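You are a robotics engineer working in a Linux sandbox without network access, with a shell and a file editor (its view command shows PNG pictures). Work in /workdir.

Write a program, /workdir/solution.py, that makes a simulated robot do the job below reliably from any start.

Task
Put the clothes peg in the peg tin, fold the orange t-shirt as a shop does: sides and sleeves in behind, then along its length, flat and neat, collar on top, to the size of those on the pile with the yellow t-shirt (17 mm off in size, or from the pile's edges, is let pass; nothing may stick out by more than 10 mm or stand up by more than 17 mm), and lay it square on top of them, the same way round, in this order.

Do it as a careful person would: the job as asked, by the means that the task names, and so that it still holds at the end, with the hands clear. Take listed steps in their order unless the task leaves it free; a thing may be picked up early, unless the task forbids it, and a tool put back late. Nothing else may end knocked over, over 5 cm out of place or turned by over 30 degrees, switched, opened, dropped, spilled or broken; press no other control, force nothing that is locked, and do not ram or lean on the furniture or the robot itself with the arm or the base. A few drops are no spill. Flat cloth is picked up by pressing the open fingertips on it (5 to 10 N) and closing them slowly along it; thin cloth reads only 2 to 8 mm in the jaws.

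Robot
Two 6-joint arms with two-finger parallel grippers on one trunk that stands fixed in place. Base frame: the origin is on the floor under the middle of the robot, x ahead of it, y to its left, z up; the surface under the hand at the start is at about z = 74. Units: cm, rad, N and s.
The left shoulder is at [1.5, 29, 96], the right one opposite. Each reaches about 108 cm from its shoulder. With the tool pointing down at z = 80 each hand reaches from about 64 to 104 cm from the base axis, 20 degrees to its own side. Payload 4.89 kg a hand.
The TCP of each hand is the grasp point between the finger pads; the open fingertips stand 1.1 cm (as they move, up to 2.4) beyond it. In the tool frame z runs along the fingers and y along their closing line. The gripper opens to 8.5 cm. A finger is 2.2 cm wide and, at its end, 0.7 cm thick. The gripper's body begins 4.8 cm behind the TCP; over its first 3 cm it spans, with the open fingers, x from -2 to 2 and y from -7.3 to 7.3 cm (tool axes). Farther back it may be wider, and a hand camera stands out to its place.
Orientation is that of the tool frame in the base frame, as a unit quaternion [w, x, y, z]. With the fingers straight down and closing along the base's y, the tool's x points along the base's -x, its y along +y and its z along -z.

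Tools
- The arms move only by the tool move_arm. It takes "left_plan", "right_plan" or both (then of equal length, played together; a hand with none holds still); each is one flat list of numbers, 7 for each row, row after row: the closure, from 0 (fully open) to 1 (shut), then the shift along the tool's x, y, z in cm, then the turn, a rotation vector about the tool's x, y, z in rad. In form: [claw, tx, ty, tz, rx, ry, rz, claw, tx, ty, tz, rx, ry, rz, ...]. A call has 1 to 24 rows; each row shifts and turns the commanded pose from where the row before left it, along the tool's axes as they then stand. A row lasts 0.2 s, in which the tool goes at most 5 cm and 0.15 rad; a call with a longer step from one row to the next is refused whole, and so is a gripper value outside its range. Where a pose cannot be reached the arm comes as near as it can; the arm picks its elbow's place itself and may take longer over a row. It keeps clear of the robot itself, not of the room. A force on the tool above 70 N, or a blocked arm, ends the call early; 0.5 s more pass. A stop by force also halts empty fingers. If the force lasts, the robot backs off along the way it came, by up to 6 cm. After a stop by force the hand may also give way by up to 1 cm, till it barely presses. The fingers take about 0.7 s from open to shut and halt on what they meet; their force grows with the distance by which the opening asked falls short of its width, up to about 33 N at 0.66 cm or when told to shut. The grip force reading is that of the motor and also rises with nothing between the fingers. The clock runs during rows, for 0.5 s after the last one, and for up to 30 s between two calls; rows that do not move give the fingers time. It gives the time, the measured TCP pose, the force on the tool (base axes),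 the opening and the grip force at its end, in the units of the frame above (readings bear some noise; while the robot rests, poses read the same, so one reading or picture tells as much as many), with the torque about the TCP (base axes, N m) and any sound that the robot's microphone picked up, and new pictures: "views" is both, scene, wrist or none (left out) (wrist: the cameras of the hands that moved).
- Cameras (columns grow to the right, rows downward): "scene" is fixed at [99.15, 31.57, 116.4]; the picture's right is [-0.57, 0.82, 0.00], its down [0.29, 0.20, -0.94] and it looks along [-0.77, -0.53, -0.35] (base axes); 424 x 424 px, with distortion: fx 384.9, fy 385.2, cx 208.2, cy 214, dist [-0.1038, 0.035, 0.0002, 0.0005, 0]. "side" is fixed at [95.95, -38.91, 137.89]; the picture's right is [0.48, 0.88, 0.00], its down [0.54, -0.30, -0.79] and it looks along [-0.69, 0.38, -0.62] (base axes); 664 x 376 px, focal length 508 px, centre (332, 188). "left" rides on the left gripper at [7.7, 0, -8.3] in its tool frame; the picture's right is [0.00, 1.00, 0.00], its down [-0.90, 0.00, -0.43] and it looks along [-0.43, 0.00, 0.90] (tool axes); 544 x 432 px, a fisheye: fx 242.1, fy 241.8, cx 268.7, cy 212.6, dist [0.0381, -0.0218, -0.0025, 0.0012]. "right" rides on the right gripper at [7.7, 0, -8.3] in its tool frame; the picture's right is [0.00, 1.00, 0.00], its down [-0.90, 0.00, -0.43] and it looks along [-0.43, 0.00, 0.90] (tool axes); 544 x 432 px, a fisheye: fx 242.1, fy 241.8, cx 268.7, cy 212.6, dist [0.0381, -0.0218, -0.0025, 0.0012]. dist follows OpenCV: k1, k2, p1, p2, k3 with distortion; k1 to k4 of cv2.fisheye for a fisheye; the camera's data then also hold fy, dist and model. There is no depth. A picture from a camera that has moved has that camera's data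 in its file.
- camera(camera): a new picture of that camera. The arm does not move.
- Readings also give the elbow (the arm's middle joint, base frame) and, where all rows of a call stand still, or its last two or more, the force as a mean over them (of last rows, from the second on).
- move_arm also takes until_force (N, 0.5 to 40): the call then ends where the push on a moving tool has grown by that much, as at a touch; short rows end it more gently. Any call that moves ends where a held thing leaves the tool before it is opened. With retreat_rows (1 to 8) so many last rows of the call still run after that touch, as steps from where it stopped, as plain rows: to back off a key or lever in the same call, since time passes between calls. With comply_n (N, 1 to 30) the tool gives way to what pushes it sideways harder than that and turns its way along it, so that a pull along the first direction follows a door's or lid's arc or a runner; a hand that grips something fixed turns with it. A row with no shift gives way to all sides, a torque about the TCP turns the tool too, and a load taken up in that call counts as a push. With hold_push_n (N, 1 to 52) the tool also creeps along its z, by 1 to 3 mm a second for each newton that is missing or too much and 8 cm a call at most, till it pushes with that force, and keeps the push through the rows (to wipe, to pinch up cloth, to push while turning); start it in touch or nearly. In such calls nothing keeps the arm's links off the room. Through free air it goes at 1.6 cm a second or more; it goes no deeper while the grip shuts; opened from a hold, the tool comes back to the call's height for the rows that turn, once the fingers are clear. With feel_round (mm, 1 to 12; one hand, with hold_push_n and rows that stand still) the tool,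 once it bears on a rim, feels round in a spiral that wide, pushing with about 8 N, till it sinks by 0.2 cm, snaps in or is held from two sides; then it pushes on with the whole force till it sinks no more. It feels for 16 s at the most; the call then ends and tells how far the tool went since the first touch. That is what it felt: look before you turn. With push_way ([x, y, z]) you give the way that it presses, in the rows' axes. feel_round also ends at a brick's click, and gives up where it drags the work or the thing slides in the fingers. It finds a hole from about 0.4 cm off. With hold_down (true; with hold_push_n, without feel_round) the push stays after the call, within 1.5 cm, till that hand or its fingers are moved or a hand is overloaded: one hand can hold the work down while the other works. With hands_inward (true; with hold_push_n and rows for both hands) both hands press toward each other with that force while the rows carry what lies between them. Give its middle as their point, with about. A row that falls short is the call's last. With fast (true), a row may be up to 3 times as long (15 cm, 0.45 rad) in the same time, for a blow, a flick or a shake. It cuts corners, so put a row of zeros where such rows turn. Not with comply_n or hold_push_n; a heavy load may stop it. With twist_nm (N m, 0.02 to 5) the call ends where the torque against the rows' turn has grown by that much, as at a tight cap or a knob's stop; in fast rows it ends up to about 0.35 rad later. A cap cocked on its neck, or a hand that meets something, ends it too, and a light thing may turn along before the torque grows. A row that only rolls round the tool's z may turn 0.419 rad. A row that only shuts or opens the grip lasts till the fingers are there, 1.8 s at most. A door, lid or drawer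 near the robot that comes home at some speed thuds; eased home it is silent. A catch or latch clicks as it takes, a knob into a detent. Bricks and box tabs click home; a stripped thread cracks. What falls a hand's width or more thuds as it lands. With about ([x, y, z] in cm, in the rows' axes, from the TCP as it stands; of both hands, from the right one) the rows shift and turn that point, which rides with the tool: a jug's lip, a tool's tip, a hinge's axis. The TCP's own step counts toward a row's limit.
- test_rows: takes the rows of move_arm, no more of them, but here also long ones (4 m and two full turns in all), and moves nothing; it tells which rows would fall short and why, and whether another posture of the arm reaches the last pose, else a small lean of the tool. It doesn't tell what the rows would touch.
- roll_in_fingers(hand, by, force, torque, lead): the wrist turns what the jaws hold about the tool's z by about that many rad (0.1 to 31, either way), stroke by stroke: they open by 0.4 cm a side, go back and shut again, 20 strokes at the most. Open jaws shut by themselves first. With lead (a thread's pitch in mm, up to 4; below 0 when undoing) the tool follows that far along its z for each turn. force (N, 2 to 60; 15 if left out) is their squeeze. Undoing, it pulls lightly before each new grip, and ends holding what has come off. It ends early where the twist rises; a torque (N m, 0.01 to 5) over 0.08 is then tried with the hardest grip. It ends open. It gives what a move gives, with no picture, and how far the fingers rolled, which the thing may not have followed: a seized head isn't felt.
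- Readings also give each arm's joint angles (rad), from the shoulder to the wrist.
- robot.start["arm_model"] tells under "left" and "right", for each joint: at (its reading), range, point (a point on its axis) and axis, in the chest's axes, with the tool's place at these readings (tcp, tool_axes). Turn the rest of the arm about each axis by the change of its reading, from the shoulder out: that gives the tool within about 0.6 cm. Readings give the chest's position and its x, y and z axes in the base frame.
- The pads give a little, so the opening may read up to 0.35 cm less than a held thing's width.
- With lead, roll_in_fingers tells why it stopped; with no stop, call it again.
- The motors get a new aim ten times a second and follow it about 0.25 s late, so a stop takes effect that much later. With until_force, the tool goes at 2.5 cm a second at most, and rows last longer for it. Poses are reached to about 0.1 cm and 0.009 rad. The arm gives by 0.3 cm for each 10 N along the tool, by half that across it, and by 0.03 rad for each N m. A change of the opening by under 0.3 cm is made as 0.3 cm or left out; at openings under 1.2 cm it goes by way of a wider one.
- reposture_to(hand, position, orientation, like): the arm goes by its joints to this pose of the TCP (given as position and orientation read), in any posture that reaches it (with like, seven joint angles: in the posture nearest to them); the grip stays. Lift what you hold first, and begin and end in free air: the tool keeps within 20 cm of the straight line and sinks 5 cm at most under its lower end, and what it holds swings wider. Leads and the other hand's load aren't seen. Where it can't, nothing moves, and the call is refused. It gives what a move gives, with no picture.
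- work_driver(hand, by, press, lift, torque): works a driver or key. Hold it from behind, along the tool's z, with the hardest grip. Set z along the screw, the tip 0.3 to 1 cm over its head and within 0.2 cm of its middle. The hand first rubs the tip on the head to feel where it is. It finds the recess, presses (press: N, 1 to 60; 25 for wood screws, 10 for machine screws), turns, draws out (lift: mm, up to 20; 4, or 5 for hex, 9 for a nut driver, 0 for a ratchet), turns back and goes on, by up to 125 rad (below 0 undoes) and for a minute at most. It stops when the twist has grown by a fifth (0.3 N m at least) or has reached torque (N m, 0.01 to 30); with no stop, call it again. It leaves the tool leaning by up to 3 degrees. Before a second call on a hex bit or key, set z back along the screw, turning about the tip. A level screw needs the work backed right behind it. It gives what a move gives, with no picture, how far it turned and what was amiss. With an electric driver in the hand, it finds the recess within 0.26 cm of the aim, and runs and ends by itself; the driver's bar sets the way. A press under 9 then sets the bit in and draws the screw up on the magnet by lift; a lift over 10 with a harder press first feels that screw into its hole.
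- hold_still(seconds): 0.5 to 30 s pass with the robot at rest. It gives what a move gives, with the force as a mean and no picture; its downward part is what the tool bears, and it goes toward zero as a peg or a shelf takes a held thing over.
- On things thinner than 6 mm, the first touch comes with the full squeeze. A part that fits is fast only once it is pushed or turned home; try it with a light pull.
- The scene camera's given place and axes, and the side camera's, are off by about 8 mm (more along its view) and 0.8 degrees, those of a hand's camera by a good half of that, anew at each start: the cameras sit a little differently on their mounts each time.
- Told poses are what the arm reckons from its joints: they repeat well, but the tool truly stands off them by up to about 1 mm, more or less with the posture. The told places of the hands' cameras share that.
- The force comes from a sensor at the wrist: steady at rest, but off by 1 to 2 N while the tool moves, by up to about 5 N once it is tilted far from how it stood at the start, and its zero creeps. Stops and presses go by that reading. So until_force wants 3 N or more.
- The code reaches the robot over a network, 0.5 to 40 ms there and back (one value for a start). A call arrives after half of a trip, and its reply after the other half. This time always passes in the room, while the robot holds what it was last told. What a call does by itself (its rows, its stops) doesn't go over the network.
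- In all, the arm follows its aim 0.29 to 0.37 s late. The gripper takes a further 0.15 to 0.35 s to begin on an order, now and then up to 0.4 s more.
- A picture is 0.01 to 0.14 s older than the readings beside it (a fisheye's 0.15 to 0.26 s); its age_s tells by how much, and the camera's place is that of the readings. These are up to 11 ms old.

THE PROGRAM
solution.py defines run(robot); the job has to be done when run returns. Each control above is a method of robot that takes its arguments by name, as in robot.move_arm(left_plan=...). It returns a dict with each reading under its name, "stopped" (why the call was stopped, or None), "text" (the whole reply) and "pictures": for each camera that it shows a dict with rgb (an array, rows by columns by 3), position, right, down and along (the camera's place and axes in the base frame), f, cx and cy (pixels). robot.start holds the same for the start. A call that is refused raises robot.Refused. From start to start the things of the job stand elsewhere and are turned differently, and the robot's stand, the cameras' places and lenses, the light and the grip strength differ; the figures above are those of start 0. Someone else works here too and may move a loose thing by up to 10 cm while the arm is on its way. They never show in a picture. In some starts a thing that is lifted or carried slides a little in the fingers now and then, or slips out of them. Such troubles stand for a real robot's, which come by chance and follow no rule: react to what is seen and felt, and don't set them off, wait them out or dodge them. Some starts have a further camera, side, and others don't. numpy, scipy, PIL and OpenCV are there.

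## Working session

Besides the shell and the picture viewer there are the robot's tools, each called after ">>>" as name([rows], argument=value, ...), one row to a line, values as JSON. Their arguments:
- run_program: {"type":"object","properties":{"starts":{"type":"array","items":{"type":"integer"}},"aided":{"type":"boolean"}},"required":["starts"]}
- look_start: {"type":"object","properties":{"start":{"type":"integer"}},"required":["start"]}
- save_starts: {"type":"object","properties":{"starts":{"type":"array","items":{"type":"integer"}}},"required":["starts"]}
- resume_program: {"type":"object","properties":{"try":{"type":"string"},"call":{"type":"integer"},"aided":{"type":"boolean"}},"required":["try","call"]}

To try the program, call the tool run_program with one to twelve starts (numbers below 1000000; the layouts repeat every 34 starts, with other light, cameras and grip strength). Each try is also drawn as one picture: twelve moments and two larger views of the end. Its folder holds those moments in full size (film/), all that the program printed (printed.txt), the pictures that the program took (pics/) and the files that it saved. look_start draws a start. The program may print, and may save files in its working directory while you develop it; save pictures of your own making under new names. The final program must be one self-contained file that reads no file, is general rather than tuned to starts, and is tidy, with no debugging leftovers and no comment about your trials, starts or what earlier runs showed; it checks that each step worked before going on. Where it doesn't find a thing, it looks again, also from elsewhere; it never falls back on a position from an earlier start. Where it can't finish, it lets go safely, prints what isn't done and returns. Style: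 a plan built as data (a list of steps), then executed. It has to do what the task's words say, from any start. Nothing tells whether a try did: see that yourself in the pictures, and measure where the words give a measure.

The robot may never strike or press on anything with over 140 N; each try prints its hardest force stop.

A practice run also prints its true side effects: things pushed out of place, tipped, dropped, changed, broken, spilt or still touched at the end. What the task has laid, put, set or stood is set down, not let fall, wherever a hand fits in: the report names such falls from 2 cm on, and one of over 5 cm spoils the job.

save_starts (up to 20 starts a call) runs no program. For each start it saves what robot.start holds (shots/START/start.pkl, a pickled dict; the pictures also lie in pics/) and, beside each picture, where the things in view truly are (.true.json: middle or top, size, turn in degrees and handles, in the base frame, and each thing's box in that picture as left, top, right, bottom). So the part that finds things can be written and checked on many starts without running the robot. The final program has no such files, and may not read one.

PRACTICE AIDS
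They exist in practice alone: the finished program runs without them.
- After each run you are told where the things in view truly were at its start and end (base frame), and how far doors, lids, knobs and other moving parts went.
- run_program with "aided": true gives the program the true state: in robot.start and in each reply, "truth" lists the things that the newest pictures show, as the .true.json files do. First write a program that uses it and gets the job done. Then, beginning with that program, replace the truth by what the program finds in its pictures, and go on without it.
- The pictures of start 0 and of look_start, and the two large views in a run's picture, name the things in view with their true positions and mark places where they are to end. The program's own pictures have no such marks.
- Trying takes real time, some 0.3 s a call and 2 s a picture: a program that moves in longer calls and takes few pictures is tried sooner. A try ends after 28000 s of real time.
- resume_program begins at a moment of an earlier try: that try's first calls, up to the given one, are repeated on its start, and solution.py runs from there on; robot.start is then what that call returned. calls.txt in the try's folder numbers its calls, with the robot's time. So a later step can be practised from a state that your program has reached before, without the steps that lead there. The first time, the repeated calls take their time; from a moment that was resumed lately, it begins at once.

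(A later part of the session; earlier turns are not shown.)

>>> run_program(starts=[924,925,926,927,928,929,930,931,932,933,934,935])

```text
start 924: the program ran to its end; ended at 327 s after 185 calls; force stops 0; side effects: none; picture: runs/059_start924/film.png
truly, at the start (base frame, cm): clothes peg middle [49.7, 0.4, 74.8], turned 166.0 degrees; peg tin top [47.8, 24.8, 74.4], turned -86.0 degrees; orange t-shirt middle [61.4, -14.7, 77.2], its own corners (two of the hem, then the upper outer ends) [[53.5, -13.8, 74.1], [60.8, -14.3, 74.1], [64.5, -25.3, 74.1], [57.3, -6.2, 74.1]], the middle of its top edge [69.2, -18.4, 74.5], 21% lying open; peg tin middle [47.8, 24.8, 76.0], turned -86.0 degrees; miniature television middle [73.5, -51.0, 76.7], turned -86.0 degrees; miniature window shade middle [81.3, -49.0, 75.4], turned -88.0 degrees; miniature fireplace middle [89.2, -49.0, 81.5], turned -84.0 degrees; mug middle [70.0, 48.0, 80.7], turned -70.0 degrees; folded yellow t-shirt middle [78.2, 10.5, 77.1], turned -106.0 degrees; miniature canvas middle [73.5, -60.5, 75.3], turned -90.0 degrees
truly, at the end (base frame, cm): clothes peg middle [47.8, 24.6, 75.2], turned 140.0 degrees; peg tin top [47.8, 24.8, 74.4], turned -86.0 degrees; orange t-shirt middle [77.4, 10.3, 79.5], its own corners (two of the hem, then the upper outer ends) [[88.1, 10.4, 78.4], [83.5, 4.9, 79.7], [78.4, 14.0, 79.7], [79.5, 7.1, 80.5]], the middle of its top edge [88.4, 7.3, 78.3], 27% lying open; miniature television middle [73.5, -51.0, 76.7], turned -86.0 degrees; folded yellow t-shirt middle [78.2, 10.5, 77.1], turned -106.0 degrees; miniature window shade middle [81.3, -49.0, 75.4], turned -88.0 degrees; miniature fireplace middle [89.2, -49.0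, 81.5], turned -84.0 degrees; folded blue t-shirt middle [79.2, 10.5, 75.0], turned -108.0 degrees; miniature canvas middle [73.5, -60.5, 75.3], turned -90.0 degrees
truly, parts that move: kettle switch turns from 0 (shut) to 14 (open) degrees: 0 at the start, 0 to 0 on the way, 0 at the end; kettle lid turns from 0 (shut) to 82 (open) degrees: -0 at the start, -0 to -0 on the way, -0 at the end
Done.

start 925: the program ran to its end; ended at 363 s after 195 calls; force stops 0; side effects: none; picture: runs/059_start925/film.png
truly, at the start (base frame, cm): clothes peg middle [47.0, -4.2, 74.8], turned 56.0 degrees; peg tin top [41.3, 8.9, 74.4], turned -73.0 degrees; orange t-shirt middle [50.5, -25.4, 77.2], its own corners (two of the hem, then the upper outer ends) [[42.7, -24.1, 74.1], [49.9, -24.9, 74.1], [53.0, -36.2, 74.1], [47.0, -16.7, 74.1]], the middle of its top edge [58.1, -29.6, 74.5], 20% lying open; folded yellow t-shirt middle [66.5, 0.8, 77.1], turned -94.0 degrees; folded blue t-shirt middle [67.5, 0.7, 75.0], turned -97.0 degrees; peg tin middle [41.3, 8.9, 76.0], turned -73.0 degrees; mug middle [65.0, 33.0, 80.7], turned -70.0 degrees
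truly, at the end (base frame, cm): clothes peg middle [41.4, 8.8, 75.2], turned -28.0 degrees; peg tin top [41.3, 8.9, 74.4], turned -73.0 degrees; orange t-shirt middle [60.8, -32.9, 74.9], its own corners (two of the hem, then the upper outer ends) [[57.8, -49.7, 74.2], [66.0, -53.9, 74.2], [42.5, -34.2, 74.9], [53.8, -17.8, 75.6]], the middle of its top edge [59.1, -14.7, 74.2], 50% lying open; peg tin middle [41.3, 8.9, 76.0], turned -73.0 degrees; mug middle [65.0, 33.0, 80.7], turned -70.0 degrees; miniature canvas middle [68.5, -75.5, 75.3], turned -90.0 degrees; miniature television middle [68.5, -66.0, 76.7], turned -86.0 degrees; folded yellow t-shirt middle [66.5, 0.8, 77.1], turned -94.0 degrees; folded blue t-shirt middle [67.5, 0.7, 75.0], turned -97.0 degrees; miniature cabinet middle [76.5, -78.0, 76.8], turned -86.0 degrees; miniature window shade middle [76.3, -64.0, 75.4], turned -88.0 degrees; kettle switch middle [79.3, 32.3, 79.8], turned to 0.0 degrees (shut 0.0, open 14.0)
truly, parts that move: kettle switch turns from 0 (shut) to 14 (open) degrees: 0 at the start, 0 to 0 on the way, 0 at the end; kettle lid turns from 0 (shut) to 82 (open) degrees: -0 at the start, -0 to -0 on the way, -0 at the end
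Could not spread the shirt face down: the shirt does not get flat.
Could not spread the shirt face down: the shirt does not get flat.
Not done: spread the shirt face down; fold the right side in; fold the left side in; fold the left sleeve in; fold the right sleeve in; fold the shirt along its length; bring the pile within reach; lay the shirt on the pile; push in what overhangs the pile; have the shirt lie flat and square.

start 926: the program ran to its end; ended at 335 s after 173 calls; force stops 0; side effects: none; picture: runs/059_start926/film.png
truly, at the start (base frame, cm): clothes peg middle [60.2, 3.3, 74.8], turned -14.0 degrees; peg tin top [61.7, 29.8, 74.4], turned -83.0 degrees; orange t-shirt middle [80.0, -10.3, 77.2], its own corners (two of the hem, then the upper outer ends) [[72.0, -10.1, 74.1], [79.3, -9.9, 74.1], [84.1, -20.5, 74.1], [75.1, -2.2, 74.1]], the middle of its top edge [88.2, -13.2, 74.5], 21% lying open; peg tin middle [61.7, 29.8, 76.0], turned -83.0 degrees; folded yellow t-shirt middle [85.2, 18.2, 77.1], turned -82.0 degrees; folded blue t-shirt middle [86.3, 19.2, 75.0], turned -85.0 degrees
truly, at the end (base frame, cm): clothes peg middle [61.7, 29.9, 75.2], turned -38.0 degrees; peg tin top [61.7, 29.8, 74.4], turned -83.0 degrees; orange t-shirt middle [86.1, 18.3, 79.9], its own corners (two of the hem, then the upper outer ends) [[94.1, 24.3, 78.6], [94.5, 15.1, 78.9], [87.9, 21.9, 79.1], [90.2, 20.1, 81.2]], the middle of its top edge [97.6, 19.7, 78.0], 27% lying open; folded yellow t-shirt middle [85.6, 18.7, 77.1], turned -82.0 degrees; folded blue t-shirt middle [86.3, 19.2, 75.0], turned -85.0 degrees
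truly, parts that move: kettle switch turns from 0 (shut) to 14 (open) degrees: 0 at the start, 0 to 0 on the way, 0 at the end; kettle lid turns from 0 (shut) to 82 (open) degrees: -0 at the start, -0 to -0 on the way, -0 at the end
Done.

start 927: the program ran to its end; ended at 330 s after 179 calls; force stops 0; side effects: none; picture: runs/059_start927/film.png
truly, at the start (base frame, cm): clothes peg middle [47.4, -5.6, 74.8], turned 46.0 degrees; peg tin top [43.6, 12.9, 74.4], turned -103.0 degrees; orange t-shirt middle [46.5, -23.8, 77.2], its own corners (two of the hem, then the upper outer ends) [[38.9, -26.0, 74.1], [45.8, -23.6, 74.1], [53.4, -32.4, 74.1], [39.5, -17.5, 74.1]], the middle of its top edge [55.2, -24.2, 74.5], 21% lying open; folded yellow t-shirt middle [66.8, 0.5, 77.1], turned -105.0 degrees; peg tin middle [43.6, 12.9, 76.0], turned -103.0 degrees; folded blue t-shirt middle [67.7, 0.5, 75.0], turned -107.0 degrees; mug middle [65.0, 38.0, 80.7], turned -70.0 degrees; kettle switch middle [79.3, 37.3, 79.8], turned to 0.0 degrees (shut 0.0, open 14.0); kettle lid middle [89.1, 42.5, 97.5], turned to -0.0 degrees (shut 0.0, open 82.0)
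truly, at the end (base frame, cm): clothes peg middle [43.5, 13.1, 75.2], turned -58.0 degrees; peg tin top [43.6, 12.9, 74.4], turned -103.0 degrees; orange t-shirt middle [66.1, 0.6, 79.5], its own corners (two of the hem, then the upper outer ends) [[75.3, 0.8, 78.6], [74.5, -3.9, 79.1], [70.2, 3.0, 79.3], [67.6, -5.0, 80.7]], the middle of its top edge [77.6, -1.7, 78.3], 27% lying open; miniature television middle [68.5, -61.0, 76.7], turned -86.0 degrees; folded yellow t-shirt middle [66.8, 0.5, 77.1], turned -105.0 degrees; miniature window shade middle [76.3, -59.0, 75.4], turned -88.0 degrees; folded blue t-shirt middle [67.7, 0.5, 75.0], turned -107.0 degrees; miniature fireplace middle [84.2, -59.0, 81.5], turned -84.0 degrees; miniature canvas middle [68.5, -70.5, 75.3], turned -90.0 degrees
truly, parts that move: kettle switch turns from 0 (shut) to 14 (open) degrees: 0 at the start, 0 to 0 on the way, 0 at the end; kettle lid turns from 0 (shut) to 82 (open) degrees: -0 at the start, -0 to -0 on the way, -0 at the end
Done.

start 928: the program ran to its end; ended at 345 s after 188 calls; force stops 0; side effects: none; picture: runs/059_start928/film.png
truly, at the start (base frame, cm): clothes peg middle [66.1, 0.9, 74.8], turned 25.0 degrees; peg tin top [67.5, 14.3, 74.4], turned -85.0 degrees; orange t-shirt middle [72.0, -23.3, 77.2], its own corners (two of the hem, then the upper outer ends) [[64.3, -21.4, 74.1], [71.4, -22.8, 74.1], [73.8, -34.2, 74.1], [69.0, -14.3, 74.1]], the middle of its top edge [79.3, -27.9, 74.5], 20% lying open; peg tin middle [67.5, 14.3, 76.0], turned -85.0 degrees
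truly, at the end (base frame, cm): clothes peg middle [67.7, 14.1, 75.2], turned -40.0 degrees; peg tin top [67.5, 14.3, 74.4], turned -85.0 degrees; orange t-shirt middle [90.2, 4.4, 79.5], its own corners (two of the hem, then the upper outer ends) [[99.2, 7.3, 78.4], [98.1, 1.5, 78.7], [92.7, 9.1, 79.7], [91.0, -1.3, 80.1]], the middle of its top edge [102.1, 4.1, 78.3], 27% lying open; folded yellow t-shirt middle [90.8, 3.7, 77.1], turned -96.0 degrees; folded blue t-shirt middle [91.8, 3.4, 75.0], turned -98.0 degrees
truly, parts that move: kettle switch turns from 0 (shut) to 14 (open) degrees: 0 at the start, 0 to 0 on the way, 0 at the end; kettle lid turns from 0 (shut) to 82 (open) degrees: -0 at the start, -0 to -0 on the way, -0 at the end
Done.

start 929: the program ran to its end; ended at 344 s after 189 calls; force stops 0; side effects: none; picture: runs/059_start929/film.png
truly, at the start (base frame, cm): clothes peg middle [40.9, -8.9, 74.8], turned 6.0 degrees; peg tin top [40.5, 6.6, 74.4], turned -97.0 degrees; orange t-shirt middle [54.5, -25.5, 77.2], its own corners (two of the hem, then the upper outer ends) [[46.6, -25.8, 74.1], [53.8, -25.1, 74.1], [59.3, -35.4, 74.1], [49.1, -17.7, 74.1]], the middle of its top edge [62.9, -27.8, 74.5], 21% lying open; folded yellow t-shirt middle [63.3, -3.2, 77.1], turned -64.0 degrees; folded blue t-shirt middle [64.0, -2.7, 75.0], turned -67.0 degrees; peg tin middle [40.5, 6.6, 76.0], turned -97.0 degrees; mug middle [65.0, 33.0, 80.7], turned -70.0 degrees; miniature television middle [68.5, -66.0, 76.7], turned -86.0 degrees
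truly, at the end (base frame, cm): clothes peg middle [40.8, 6.6, 75.2], turned -51.0 degrees; peg tin top [40.5, 6.6, 74.4], turned -97.0 degrees; orange t-shirt middle [62.1, -3.0, 79.6], its own corners (two of the hem, then the upper outer ends) [[69.5, 2.6, 78.7], [71.2, -2.0, 78.5], [61.6, 0.7, 80.0], [66.6, -5.2, 80.6]], the middle of its top edge [71.6, 1.4, 78.3], 25% lying open; mug middle [65.0, 33.0, 80.7], turned -70.0 degrees; mug middle [65.0, 49.0, 80.7], turned -120.0 degrees; kettle lid middle [89.1, 37.5, 97.5], turned to -0.0 degrees (shut 0.0, open 82.0); kettle switch middle [79.3, 32.3, 79.8], turned to 0.0 degrees (shut 0.0, open 14.0); teaspoon middle [64.0, 61.0, 76.7], turned 170.0 degrees; folded yellow t-shirt middle [63.3, -3.2, 77.1], turned -64.0 degrees; folded blue t-shirt middle [64.0, -2.7, 75.0], turned -67.0 degrees; kettle middle [89.0, 34.7, 87.4], turned -90.0 degrees
truly, parts that move: kettle switch turns from 0 (shut) to 14 (open) degrees: 0 at the start, 0 to 0 on the way, 0 at the end; kettle lid turns from 0 (shut) to 82 (open) degrees: -0 at the start, -0 to -0 on the way, -0 at the end
Done.

start 930: the program ran to its end; ended at 315 s after 169 calls; force stops 0; side effects: none; picture: runs/059_start930/film.png
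truly, at the start (base frame, cm): clothes peg middle [45.0, 5.1, 74.8], turned -11.0 degrees; peg tin top [38.1, 21.9, 74.4], turned -80.0 degrees; orange t-shirt middle [50.7, -11.6, 77.2], its own corners (two of the hem, then the upper outer ends) [[42.8, -10.5, 74.1], [50.1, -11.2, 74.1], [53.5, -22.3, 74.1], [46.8, -3.0, 74.1]], the middle of its top edge [58.4, -15.5, 74.5], 21% lying open; folded yellow t-shirt middle [66.9, 11.3, 77.1], turned -65.0 degrees; folded blue t-shirt middle [67.6, 11.9, 75.0], turned -67.0 degrees; mug middle [60.0, 48.0, 80.7], turned -70.0 degrees; kettle switch middle [74.3, 47.3, 79.8], turned to 0.0 degrees (shut 0.0, open 14.0); kettle lid middle [84.1, 52.5, 97.5], turned to -0.0 degrees (shut 0.0, open 82.0); peg tin middle [38.1, 21.9, 76.0], turned -80.0 degrees; kettle middle [84.0, 49.7, 87.4], turned -90.0 degrees
truly, at the end (base frame, cm): clothes peg middle [38.4, 21.8, 75.2], turned -35.0 degrees; peg tin top [38.1, 21.9, 74.4], turned -80.0 degrees; orange t-shirt middle [65.9, 11.4, 79.6], its own corners (two of the hem, then the upper outer ends) [[73.4, 18.7, 78.5], [75.1, 12.6, 78.4], [64.7, 15.2, 79.5], [68.3, 12.1, 80.1]], the middle of its top edge [76.0, 17.6, 78.3], 26% lying open; miniature television middle [63.5, -51.0, 76.7], turned -86.0 degrees; folded yellow t-shirt middle [66.9, 11.3, 77.1], turned -65.0 degrees; miniature fireplace middle [79.2, -49.0, 81.5], turned -84.0 degrees; miniature window shade middle [71.3, -49.0, 75.4], turned -88.0 degrees; folded blue t-shirt middle [67.6, 11.9, 75.0], turned -67.0 degrees; miniature canvas middle [63.5, -60.5, 75.3], turned -90.0 degrees
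truly, parts that move: kettle switch turns from 0 (shut) to 14 (open) degrees: 0 at the start, 0 to 0 on the way, 0 at the end; kettle lid turns from 0 (shut) to 82 (open) degrees: -0 at the start, -0 to -0 on the way, -0 at the end
Done.

start 931: the program ran to its end; ended at 316 s after 176 calls; force stops 0; side effects: none; picture: runs/059_start931/film.png
truly, at the start (base frame, cm): clothes peg middle [43.3, 3.2, 74.8], turned 161.0 degrees; peg tin top [42.3, 16.1, 74.4], turned -100.0 degrees; orange t-shirt middle [55.1, -11.4, 77.2], its own corners (two of the hem, then the upper outer ends) [[47.2, -11.6, 74.1], [54.5, -11.0, 74.1], [59.8, -21.4, 74.1], [49.9, -3.5, 74.1]], the middle of its top edge [63.4, -13.9, 74.5], 21% lying open; folded yellow t-shirt middle [70.4, 9.4, 77.1], turned -76.0 degrees; mug middle [65.0, 43.0, 80.7], turned -70.0 degrees; folded blue t-shirt middle [71.4, 10.6, 75.0], turned -79.0 degrees; peg tin middle [42.3, 16.1, 76.0], turned -100.0 degrees; kettle switch middle [79.3, 42.3, 79.8], turned to 0.0 degrees (shut 0.0, open 14.0); kettle lid middle [89.1, 47.5, 97.5], turned to -0.0 degrees (shut 0.0, open 82.0); kettle middle [89.0, 44.7, 87.4], turned -90.0 degrees; mug middle [65.0, 59.0, 80.7], turned -120.0 degrees; miniature television middle [68.5, -56.0, 76.7], turned -86.0 degrees
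truly, at the end (base frame, cm): clothes peg middle [42.3, 16.2, 75.2], turned 125.0 degrees; peg tin top [42.3, 16.1, 74.4], turned -100.0 degrees; orange t-shirt middle [69.1, 9.3, 79.6], its own corners (two of the hem, then the upper outer ends) [[75.2, 16.2, 78.5], [78.4, 6.7, 79.3], [70.6, 13.6, 79.2], [74.7, 5.2, 80.9]], the middle of its top edge [80.6, 12.9, 78.4], 27% lying open; folded yellow t-shirt middle [70.4, 9.4, 77.1], turned -76.0 degrees; miniature television middle [68.5, -56.0, 76.7], turned -86.0 degrees; folded blue t-shirt middle [71.4, 10.6, 75.0], turned -79.0 degrees; miniature window shade middle [76.3, -54.0, 75.4], turned -88.0 degrees; miniature fireplace middle [84.2, -54.0, 81.5], turned -84.0 degrees
truly, parts that move: kettle switch turns from 0 (shut) to 14 (open) degrees: 0 at the start, 0 to 0 on the way, 0 at the end; kettle lid turns from 0 (shut) to 82 (open) degrees: -0 at the start, -0 to -0 on the way, -0 at the end
Done.

start 932: the program ran to its end; ended at 326 s after 181 calls; force stops 0; side effects: none; picture: runs/059_start932/film.png
truly, at the start (base frame, cm): clothes peg middle [55.6, 8.0, 74.8], turned 27.0 degrees; peg tin top [52.4, 19.4, 74.4], turned -85.0 degrees; orange t-shirt middle [66.3, -24.9, 77.2], its own corners (two of the hem, then the upper outer ends) [[58.8, -22.3, 74.1], [65.8, -24.3, 74.1], [67.2, -35.9, 74.1], [64.2, -15.7, 74.1]], the middle of its top edge [73.2, -30.1, 74.5], 21% lying open; peg tin middle [52.4, 19.4, 76.0], turned -85.0 degrees; mug middle [75.0, 43.0, 80.7], turned -70.0 degrees; folded yellow t-shirt middle [78.2, 6.4, 77.1], turned -79.0 degrees; folded blue t-shirt middle [79.2, 7.6, 75.0], turned -82.0 degrees; kettle switch middle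 [89.3, 42.3, 79.8], turned to 0.0 degrees (shut 0.0, open 14.0); kettle lid middle [99.1, 47.5, 97.5], turned to -0.0 degrees (shut 0.0, open 82.0)
truly, at the end (base frame, cm): clothes peg middle [52.4, 19.4, 75.2], turned -39.0 degrees; peg tin top [52.4, 19.4, 74.4], turned -85.0 degrees; orange t-shirt middle [76.9, 6.5, 79.4], its own corners (two of the hem, then the upper outer ends) [[85.3, 10.4, 79.2], [89.1, 2.3, 78.6], [79.9, 9.8, 79.1], [80.2, 4.1, 79.7]], the middle of its top edge [88.0, 9.2, 78.3], 27% lying open; folded yellow t-shirt middle [78.1, 6.4, 77.1], turned -79.0 degrees; miniature television middle [78.5, -56.0, 76.7], turned -86.0 degrees; folded blue t-shirt middle [79.2, 7.6, 75.0], turned -82.0 degrees; miniature window shade middle [86.3, -54.0, 75.4], turned -88.0 degrees; miniature fireplace middle [94.2, -54.0, 81.5], turned -84.0 degrees
truly, parts that move: kettle switch turns from 0 (shut) to 14 (open) degrees: 0 at the start, 0 to 0 on the way, 0 at the end; kettle lid turns from 0 (shut) to 82 (open) degrees: -0 at the start, -0 to -0 on the way, -0 at the end
Done.

start 933: the program ran to its end; ended at 432 s after 240 calls; force stops 0; side effects: none; picture: runs/059_start933/film.png
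truly, at the start (base frame, cm): clothes peg middle [73.4, 30.8, 74.8], turned -98.0 degrees; peg tin top [60.6, 38.6, 74.4], turned -80.0 degrees; orange t-shirt middle [73.3, 5.9, 77.2], its own corners (two of the hem, then the upper outer ends) [[65.3, 6.1, 74.1], [72.6, 6.3, 74.1], [77.4, -4.3, 74.1], [68.4, 14.0, 74.1]], the middle of its top edge [81.4, 3.0, 74.5], 21% lying open; peg tin middle [60.6, 38.6, 76.0], turned -80.0 degrees
truly, at the end (base frame, cm): clothes peg middle [60.7, 38.5, 75.2], turned -36.0 degrees; peg tin top [60.6, 38.6, 74.4], turned -80.0 degrees; orange t-shirt middle [86.6, 23.6, 79.5], its own corners (two of the hem, then the upper outer ends) [[97.5, 26.1, 78.6], [95.8, 22.7, 79.1], [85.3, 28.8, 79.7], [88.8, 20.1, 79.5]], the middle of its top edge [98.1, 26.1, 78.7], 25% lying open; folded yellow t-shirt middle [88.5, 24.1, 77.1], turned -81.0 degrees; folded blue t-shirt middle [88.3, 24.9, 75.0], turned -82.0 degrees; miniature television middle [88.5, -36.0, 76.7], turned -86.0 degrees
truly, parts that move: kettle switch turns from 0 (shut) to 14 (open) degrees: 0 at the start, 0 to 0 on the way, 0 at the end; kettle lid turns from 0 (shut) to 82 (open) degrees: -0 at the start, -0 to -0 on the way, -0 at the end
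Could not bring the pile within reach: the result is not as it should be.
Could not have the shirt lie flat and square: the result is not as it should be.
Could not have the shirt lie flat and square: the result is not as it should be.
Not done: have the shirt lie flat and square.

start 934: the program ran to its end; ended at 338 s after 183 calls; force stops 0; side effects: none; picture: runs/059_start934/film.png
truly, at the start (base frame, cm): clothes peg middle [61.2, -1.9, 74.8], turned 22.0 degrees; peg tin top [56.3, 14.9, 74.4], turned -102.0 degrees; orange t-shirt middle [70.0, -20.2, 77.2], its own corners (two of the hem, then the upper outer ends) [[62.7, -23.4, 74.1], [69.2, -20.1, 74.1], [78.0, -27.7, 74.1], [62.1, -14.9, 74.1]], the middle of its top edge [78.6, -19.4, 74.5], 20% lying open; peg tin middle [56.3, 14.9, 76.0], turned -102.0 degrees; miniature television middle [83.5, -61.0, 76.7], turned -86.0 degrees; miniature window shade middle [91.3, -59.0, 75.4], turned -88.0 degrees; miniature fireplace middle [99.2, -59.0, 81.5], turned -84.0 degrees; miniature canvas middle [83.5, -70.5, 75.3], turned -90.0 degrees
truly, at the end (base frame, cm): clothes peg middle [56.4, 14.6, 75.2], turned -56.0 degrees; peg tin top [56.3, 14.9, 74.4], turned -102.0 degrees; orange t-shirt middle [86.4, -0.1, 79.5], its own corners (two of the hem, then the upper outer ends) [[95.8, -0.8, 78.8], [94.4, -5.2, 78.4], [87.5, 4.4, 79.1], [87.5, -5.9, 79.8]], the middle of its top edge [98.4, -1.7, 78.3], 26% lying open; miniature television middle [83.5, -61.0, 76.7], turned -86.0 degrees; folded yellow t-shirt middle [87.3, -0.4, 77.1], turned -103.0 degrees; folded blue t-shirt middle [88.3, -0.4, 75.0], turned -106.0 degrees
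truly, parts that move: kettle switch turns from 0 (shut) to 14 (open) degrees: 0 at the start, 0 to 0 on the way, 0 at the end; kettle lid turns from 0 (shut) to 82 (open) degrees: -0 at the start, -0 to -0 on the way, -0 at the end
Done.

start 935: the program ran to its end; ended at 378 s after 218 calls; force stops 0; side effects: none; picture: runs/059_start935/film.png
truly, at the start (base frame, cm): clothes peg middle [47.0, -8.2, 74.8], turned 47.0 degrees; peg tin top [49.4, 13.5, 74.4], turned -88.0 degrees; orange t-shirt middle [51.3, -21.6, 77.2], its own corners (two of the hem, then the upper outer ends) [[43.5, -22.9, 74.1], [50.6, -21.4, 74.1], [57.3, -30.9, 74.1], [45.0, -14.6, 74.1]], the middle of its top edge [59.9, -23.0, 74.5], 20% lying open; peg tin middle [49.4, 13.5, 76.0], turned -88.0 degrees; folded yellow t-shirt middle [74.2, 2.0, 77.1], turned -89.0 degrees; folded blue t-shirt middle [75.2, 2.4, 75.0], turned -92.0 degrees; miniature television middle [73.5, -61.0, 76.7], turned -86.0 degrees; miniature window shade middle [81.3, -59.0, 75.4], turned -88.0 degrees; miniature fireplace middle [89.2, -59.0, 81.5], turned -84.0 degrees; mug middle [70.0, 38.0, 80.7], turned -70.0 degrees; miniature canvas middle [73.5, -70.5, 75.3], turned -90.0 degrees
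truly, at the end (base frame, cm): clothes peg middle [49.1, 14.0, 75.2], turned -43.0 degrees; peg tin top [49.4, 13.5, 74.4], turned -88.0 degrees; orange t-shirt middle [74.8, 2.6, 79.4], its own corners (two of the hem, then the upper outer ends) [[82.3, 9.0, 78.3], [83.2, -1.2, 78.5], [77.8, 6.3, 79.1], [78.7, 1.2, 80.2]], the middle of its top edge [86.2, 1.9, 77.9], 28% lying open; peg tin middle [49.4, 13.5, 76.0], turned -88.0 degrees; miniature canvas middle [73.5, -70.5, 75.3], turned -90.0 degrees; mug middle [70.0, 38.0, 80.7], turned -70.0 degrees; folded yellow t-shirt middle [74.2, 2.0, 77.1], turned -89.0 degrees; miniature television middle [73.5, -61.0, 76.7], turned -86.0 degrees; folded blue t-shirt middle [75.2, 2.4, 75.0], turned -92.0 degrees; miniature cabinet middle [81.5, -73.0, 76.8], turned -86.0 degrees
truly, parts that move: kettle switch turns from 0 (shut) to 14 (open) degrees: 0 at the start, 0 to 0 on the way, 0 at the end; kettle lid turns from 0 (shut) to 82 (open) degrees: -0 at the start, -0 to -0 on the way, -0 at the end
Could not have the shirt lie flat and square: the result is not as it should be.
Could not have the shirt lie flat and square: the result is not as it should be.
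Not done: have the shirt lie flat and square.
```

```bash
cd /workdir && cmp solution.py dev/final_059.py && echo same && timeout 240 python dev/plain.py 059 924 926 927 928 929 930 931 932 933 934 935
```

```text
same
926 size 22.5x20.0 out: collar +1.2 fold -1.6 L +0.1 R +1.0 z med 81.5 p99 83.6 | pile [85.78 18.8 ] 8 [21.8 18.  77.9]
924 size 21.7x19.4 out: collar -0.5 fold -0.7 L +0.5 R +0.0 z med 80.5 p99 81.1 | pile [78.19 10.17] -15 [21.5 18.  77.8]
928 size 22.2x18.5 out: collar +0.2 fold -0.9 L +0.6 R -1.0 z med 80.6 p99 82.8 | pile [90.9   3.65] -5 [21.8 18.  77.9]
927 size 22.8x18.8 out: collar +0.4 fold -0.6 L -0.2 R +0.1 z med 80.7 p99 81.1 | pile [66.89  0.58] -14 [21.8 18.1 77.9]
929 size 21.6x18.3 out: collar -0.9 fold -0.4 L +0.2 R -0.8 z med 80.5 p99 81.2 | pile [63.32 -3.26] 27 [21.6 17.7 77.9]
930 size 23.1x18.4 out: collar +0.3 fold -0.1 L +0.8 R -1.2 z med 81.0 p99 81.4 | pile [66.77 11.29] 27 [21.6 17.6 77.9]
932 size 22.6x20.3 out: collar -0.3 fold -0.0 L +0.5 R +0.9 z med 80.2 p99 80.7 | pile [78.23  6.5 ] 12 [21.8 18.1 77.9]
931 size 22.9x19.6 out: collar -0.2 fold +0.2 L +1.1 R -0.3 z med 80.7 p99 81.4 | pile [70.46  9.26] 15 [21.7 17.8 77.9]
934 size 23.1x18.4 out: collar +0.5 fold -0.3 L -0.0 R -0.4 z med 80.7 p99 81.5 | pile [87.18 -0.48] -13 [21.8 17.9 77.9]
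933 size 22.4x18.2 out: collar -1.7 fold +1.2 L -0.8 R +0.1 z med 80.6 p99 82.5 | pile [82.92 21.77] 8 [21.9 17.9 77.9]
935 size 22.1x19.9 out: collar +0.8 fold -1.6 L +1.2 R -0.2 z med 81.0 p99 83.6 | pile [74.33  2.1 ] 2 [21.9 18.  77.9]
```

View /workdir/dev/m.jpg

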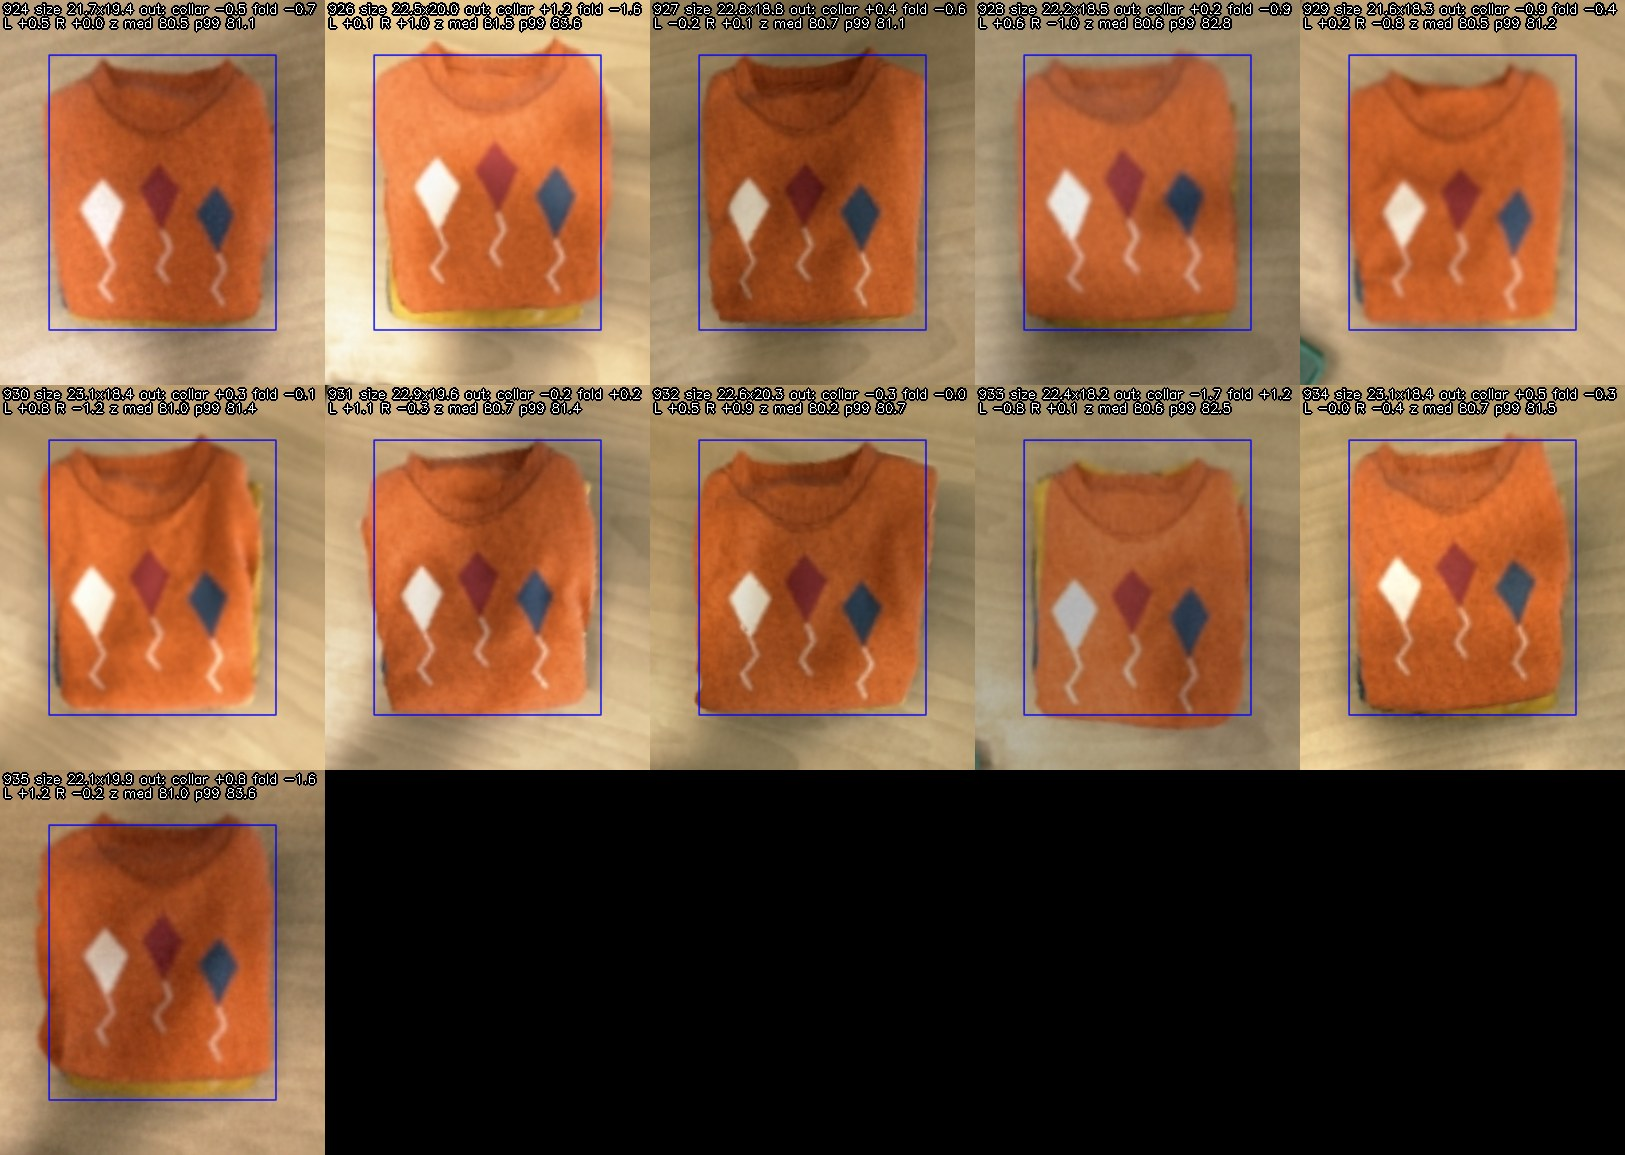

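View /workdir/dev/h.jpg

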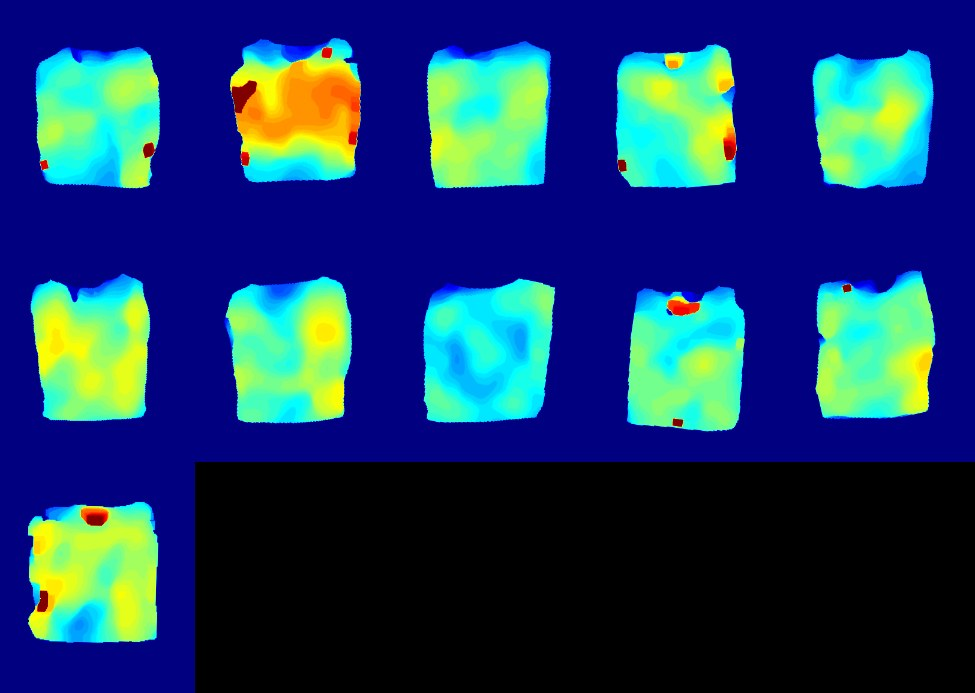

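```bash
cd /workdir && ls runs/059_start925 && tail -25 runs/059_start925/printed.txt; for s in 933 935 926 931; do echo == $s; tail -8 runs/059_start$s/printed.txt; done
```

```text
calls.txt
film
film.png
pics
printed.txt
solution.py
Could not spread the shirt face down: the shirt does not get flat.
Could not spread the shirt face down: the shirt does not get flat.
Not done: spread the shirt face down; fold the right side in; fold the left side in; fold the left sleeve in; fold the right sleeve in; fold the shirt along its length; bring the pile within reach; lay the shirt on the pile; push in what overhangs the pile; have the shirt lie flat and square.
== 933
Could not bring the pile within reach: the result is not as it should be.
Could not have the shirt lie flat and square: the result is not as it should be.
Could not have the shirt lie flat and square: the result is not as it should be.
Not done: have the shirt lie flat and square.
== 935
Could not have the shirt lie flat and square: the result is not as it should be.
Could not have the shirt lie flat and square: the result is not as it should be.
Not done: have the shirt lie flat and square.
== 926
Done.
== 931
Done.
```

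View /workdir/runs/059_start925/film.png

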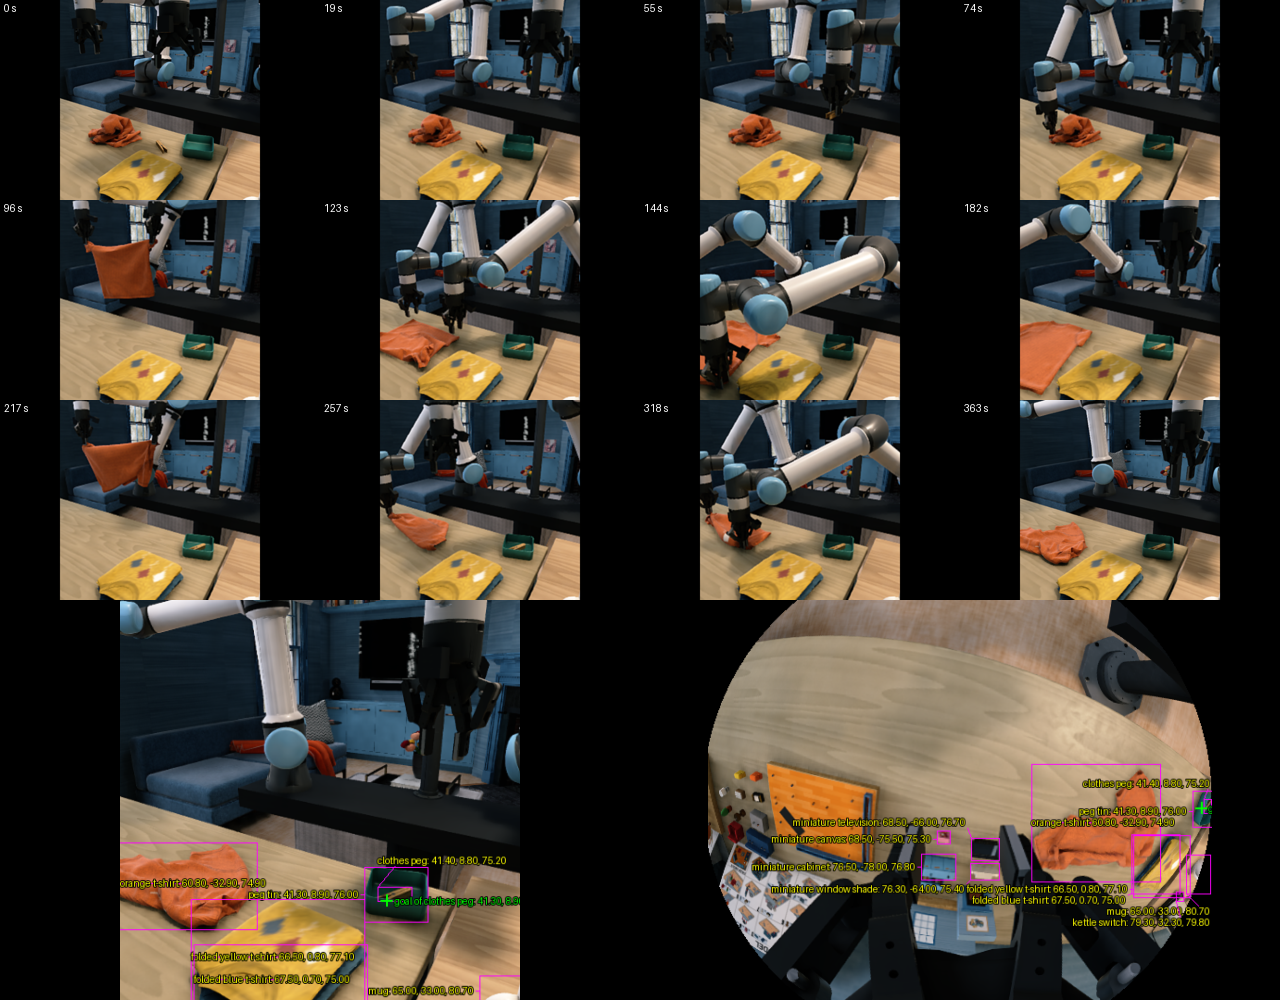

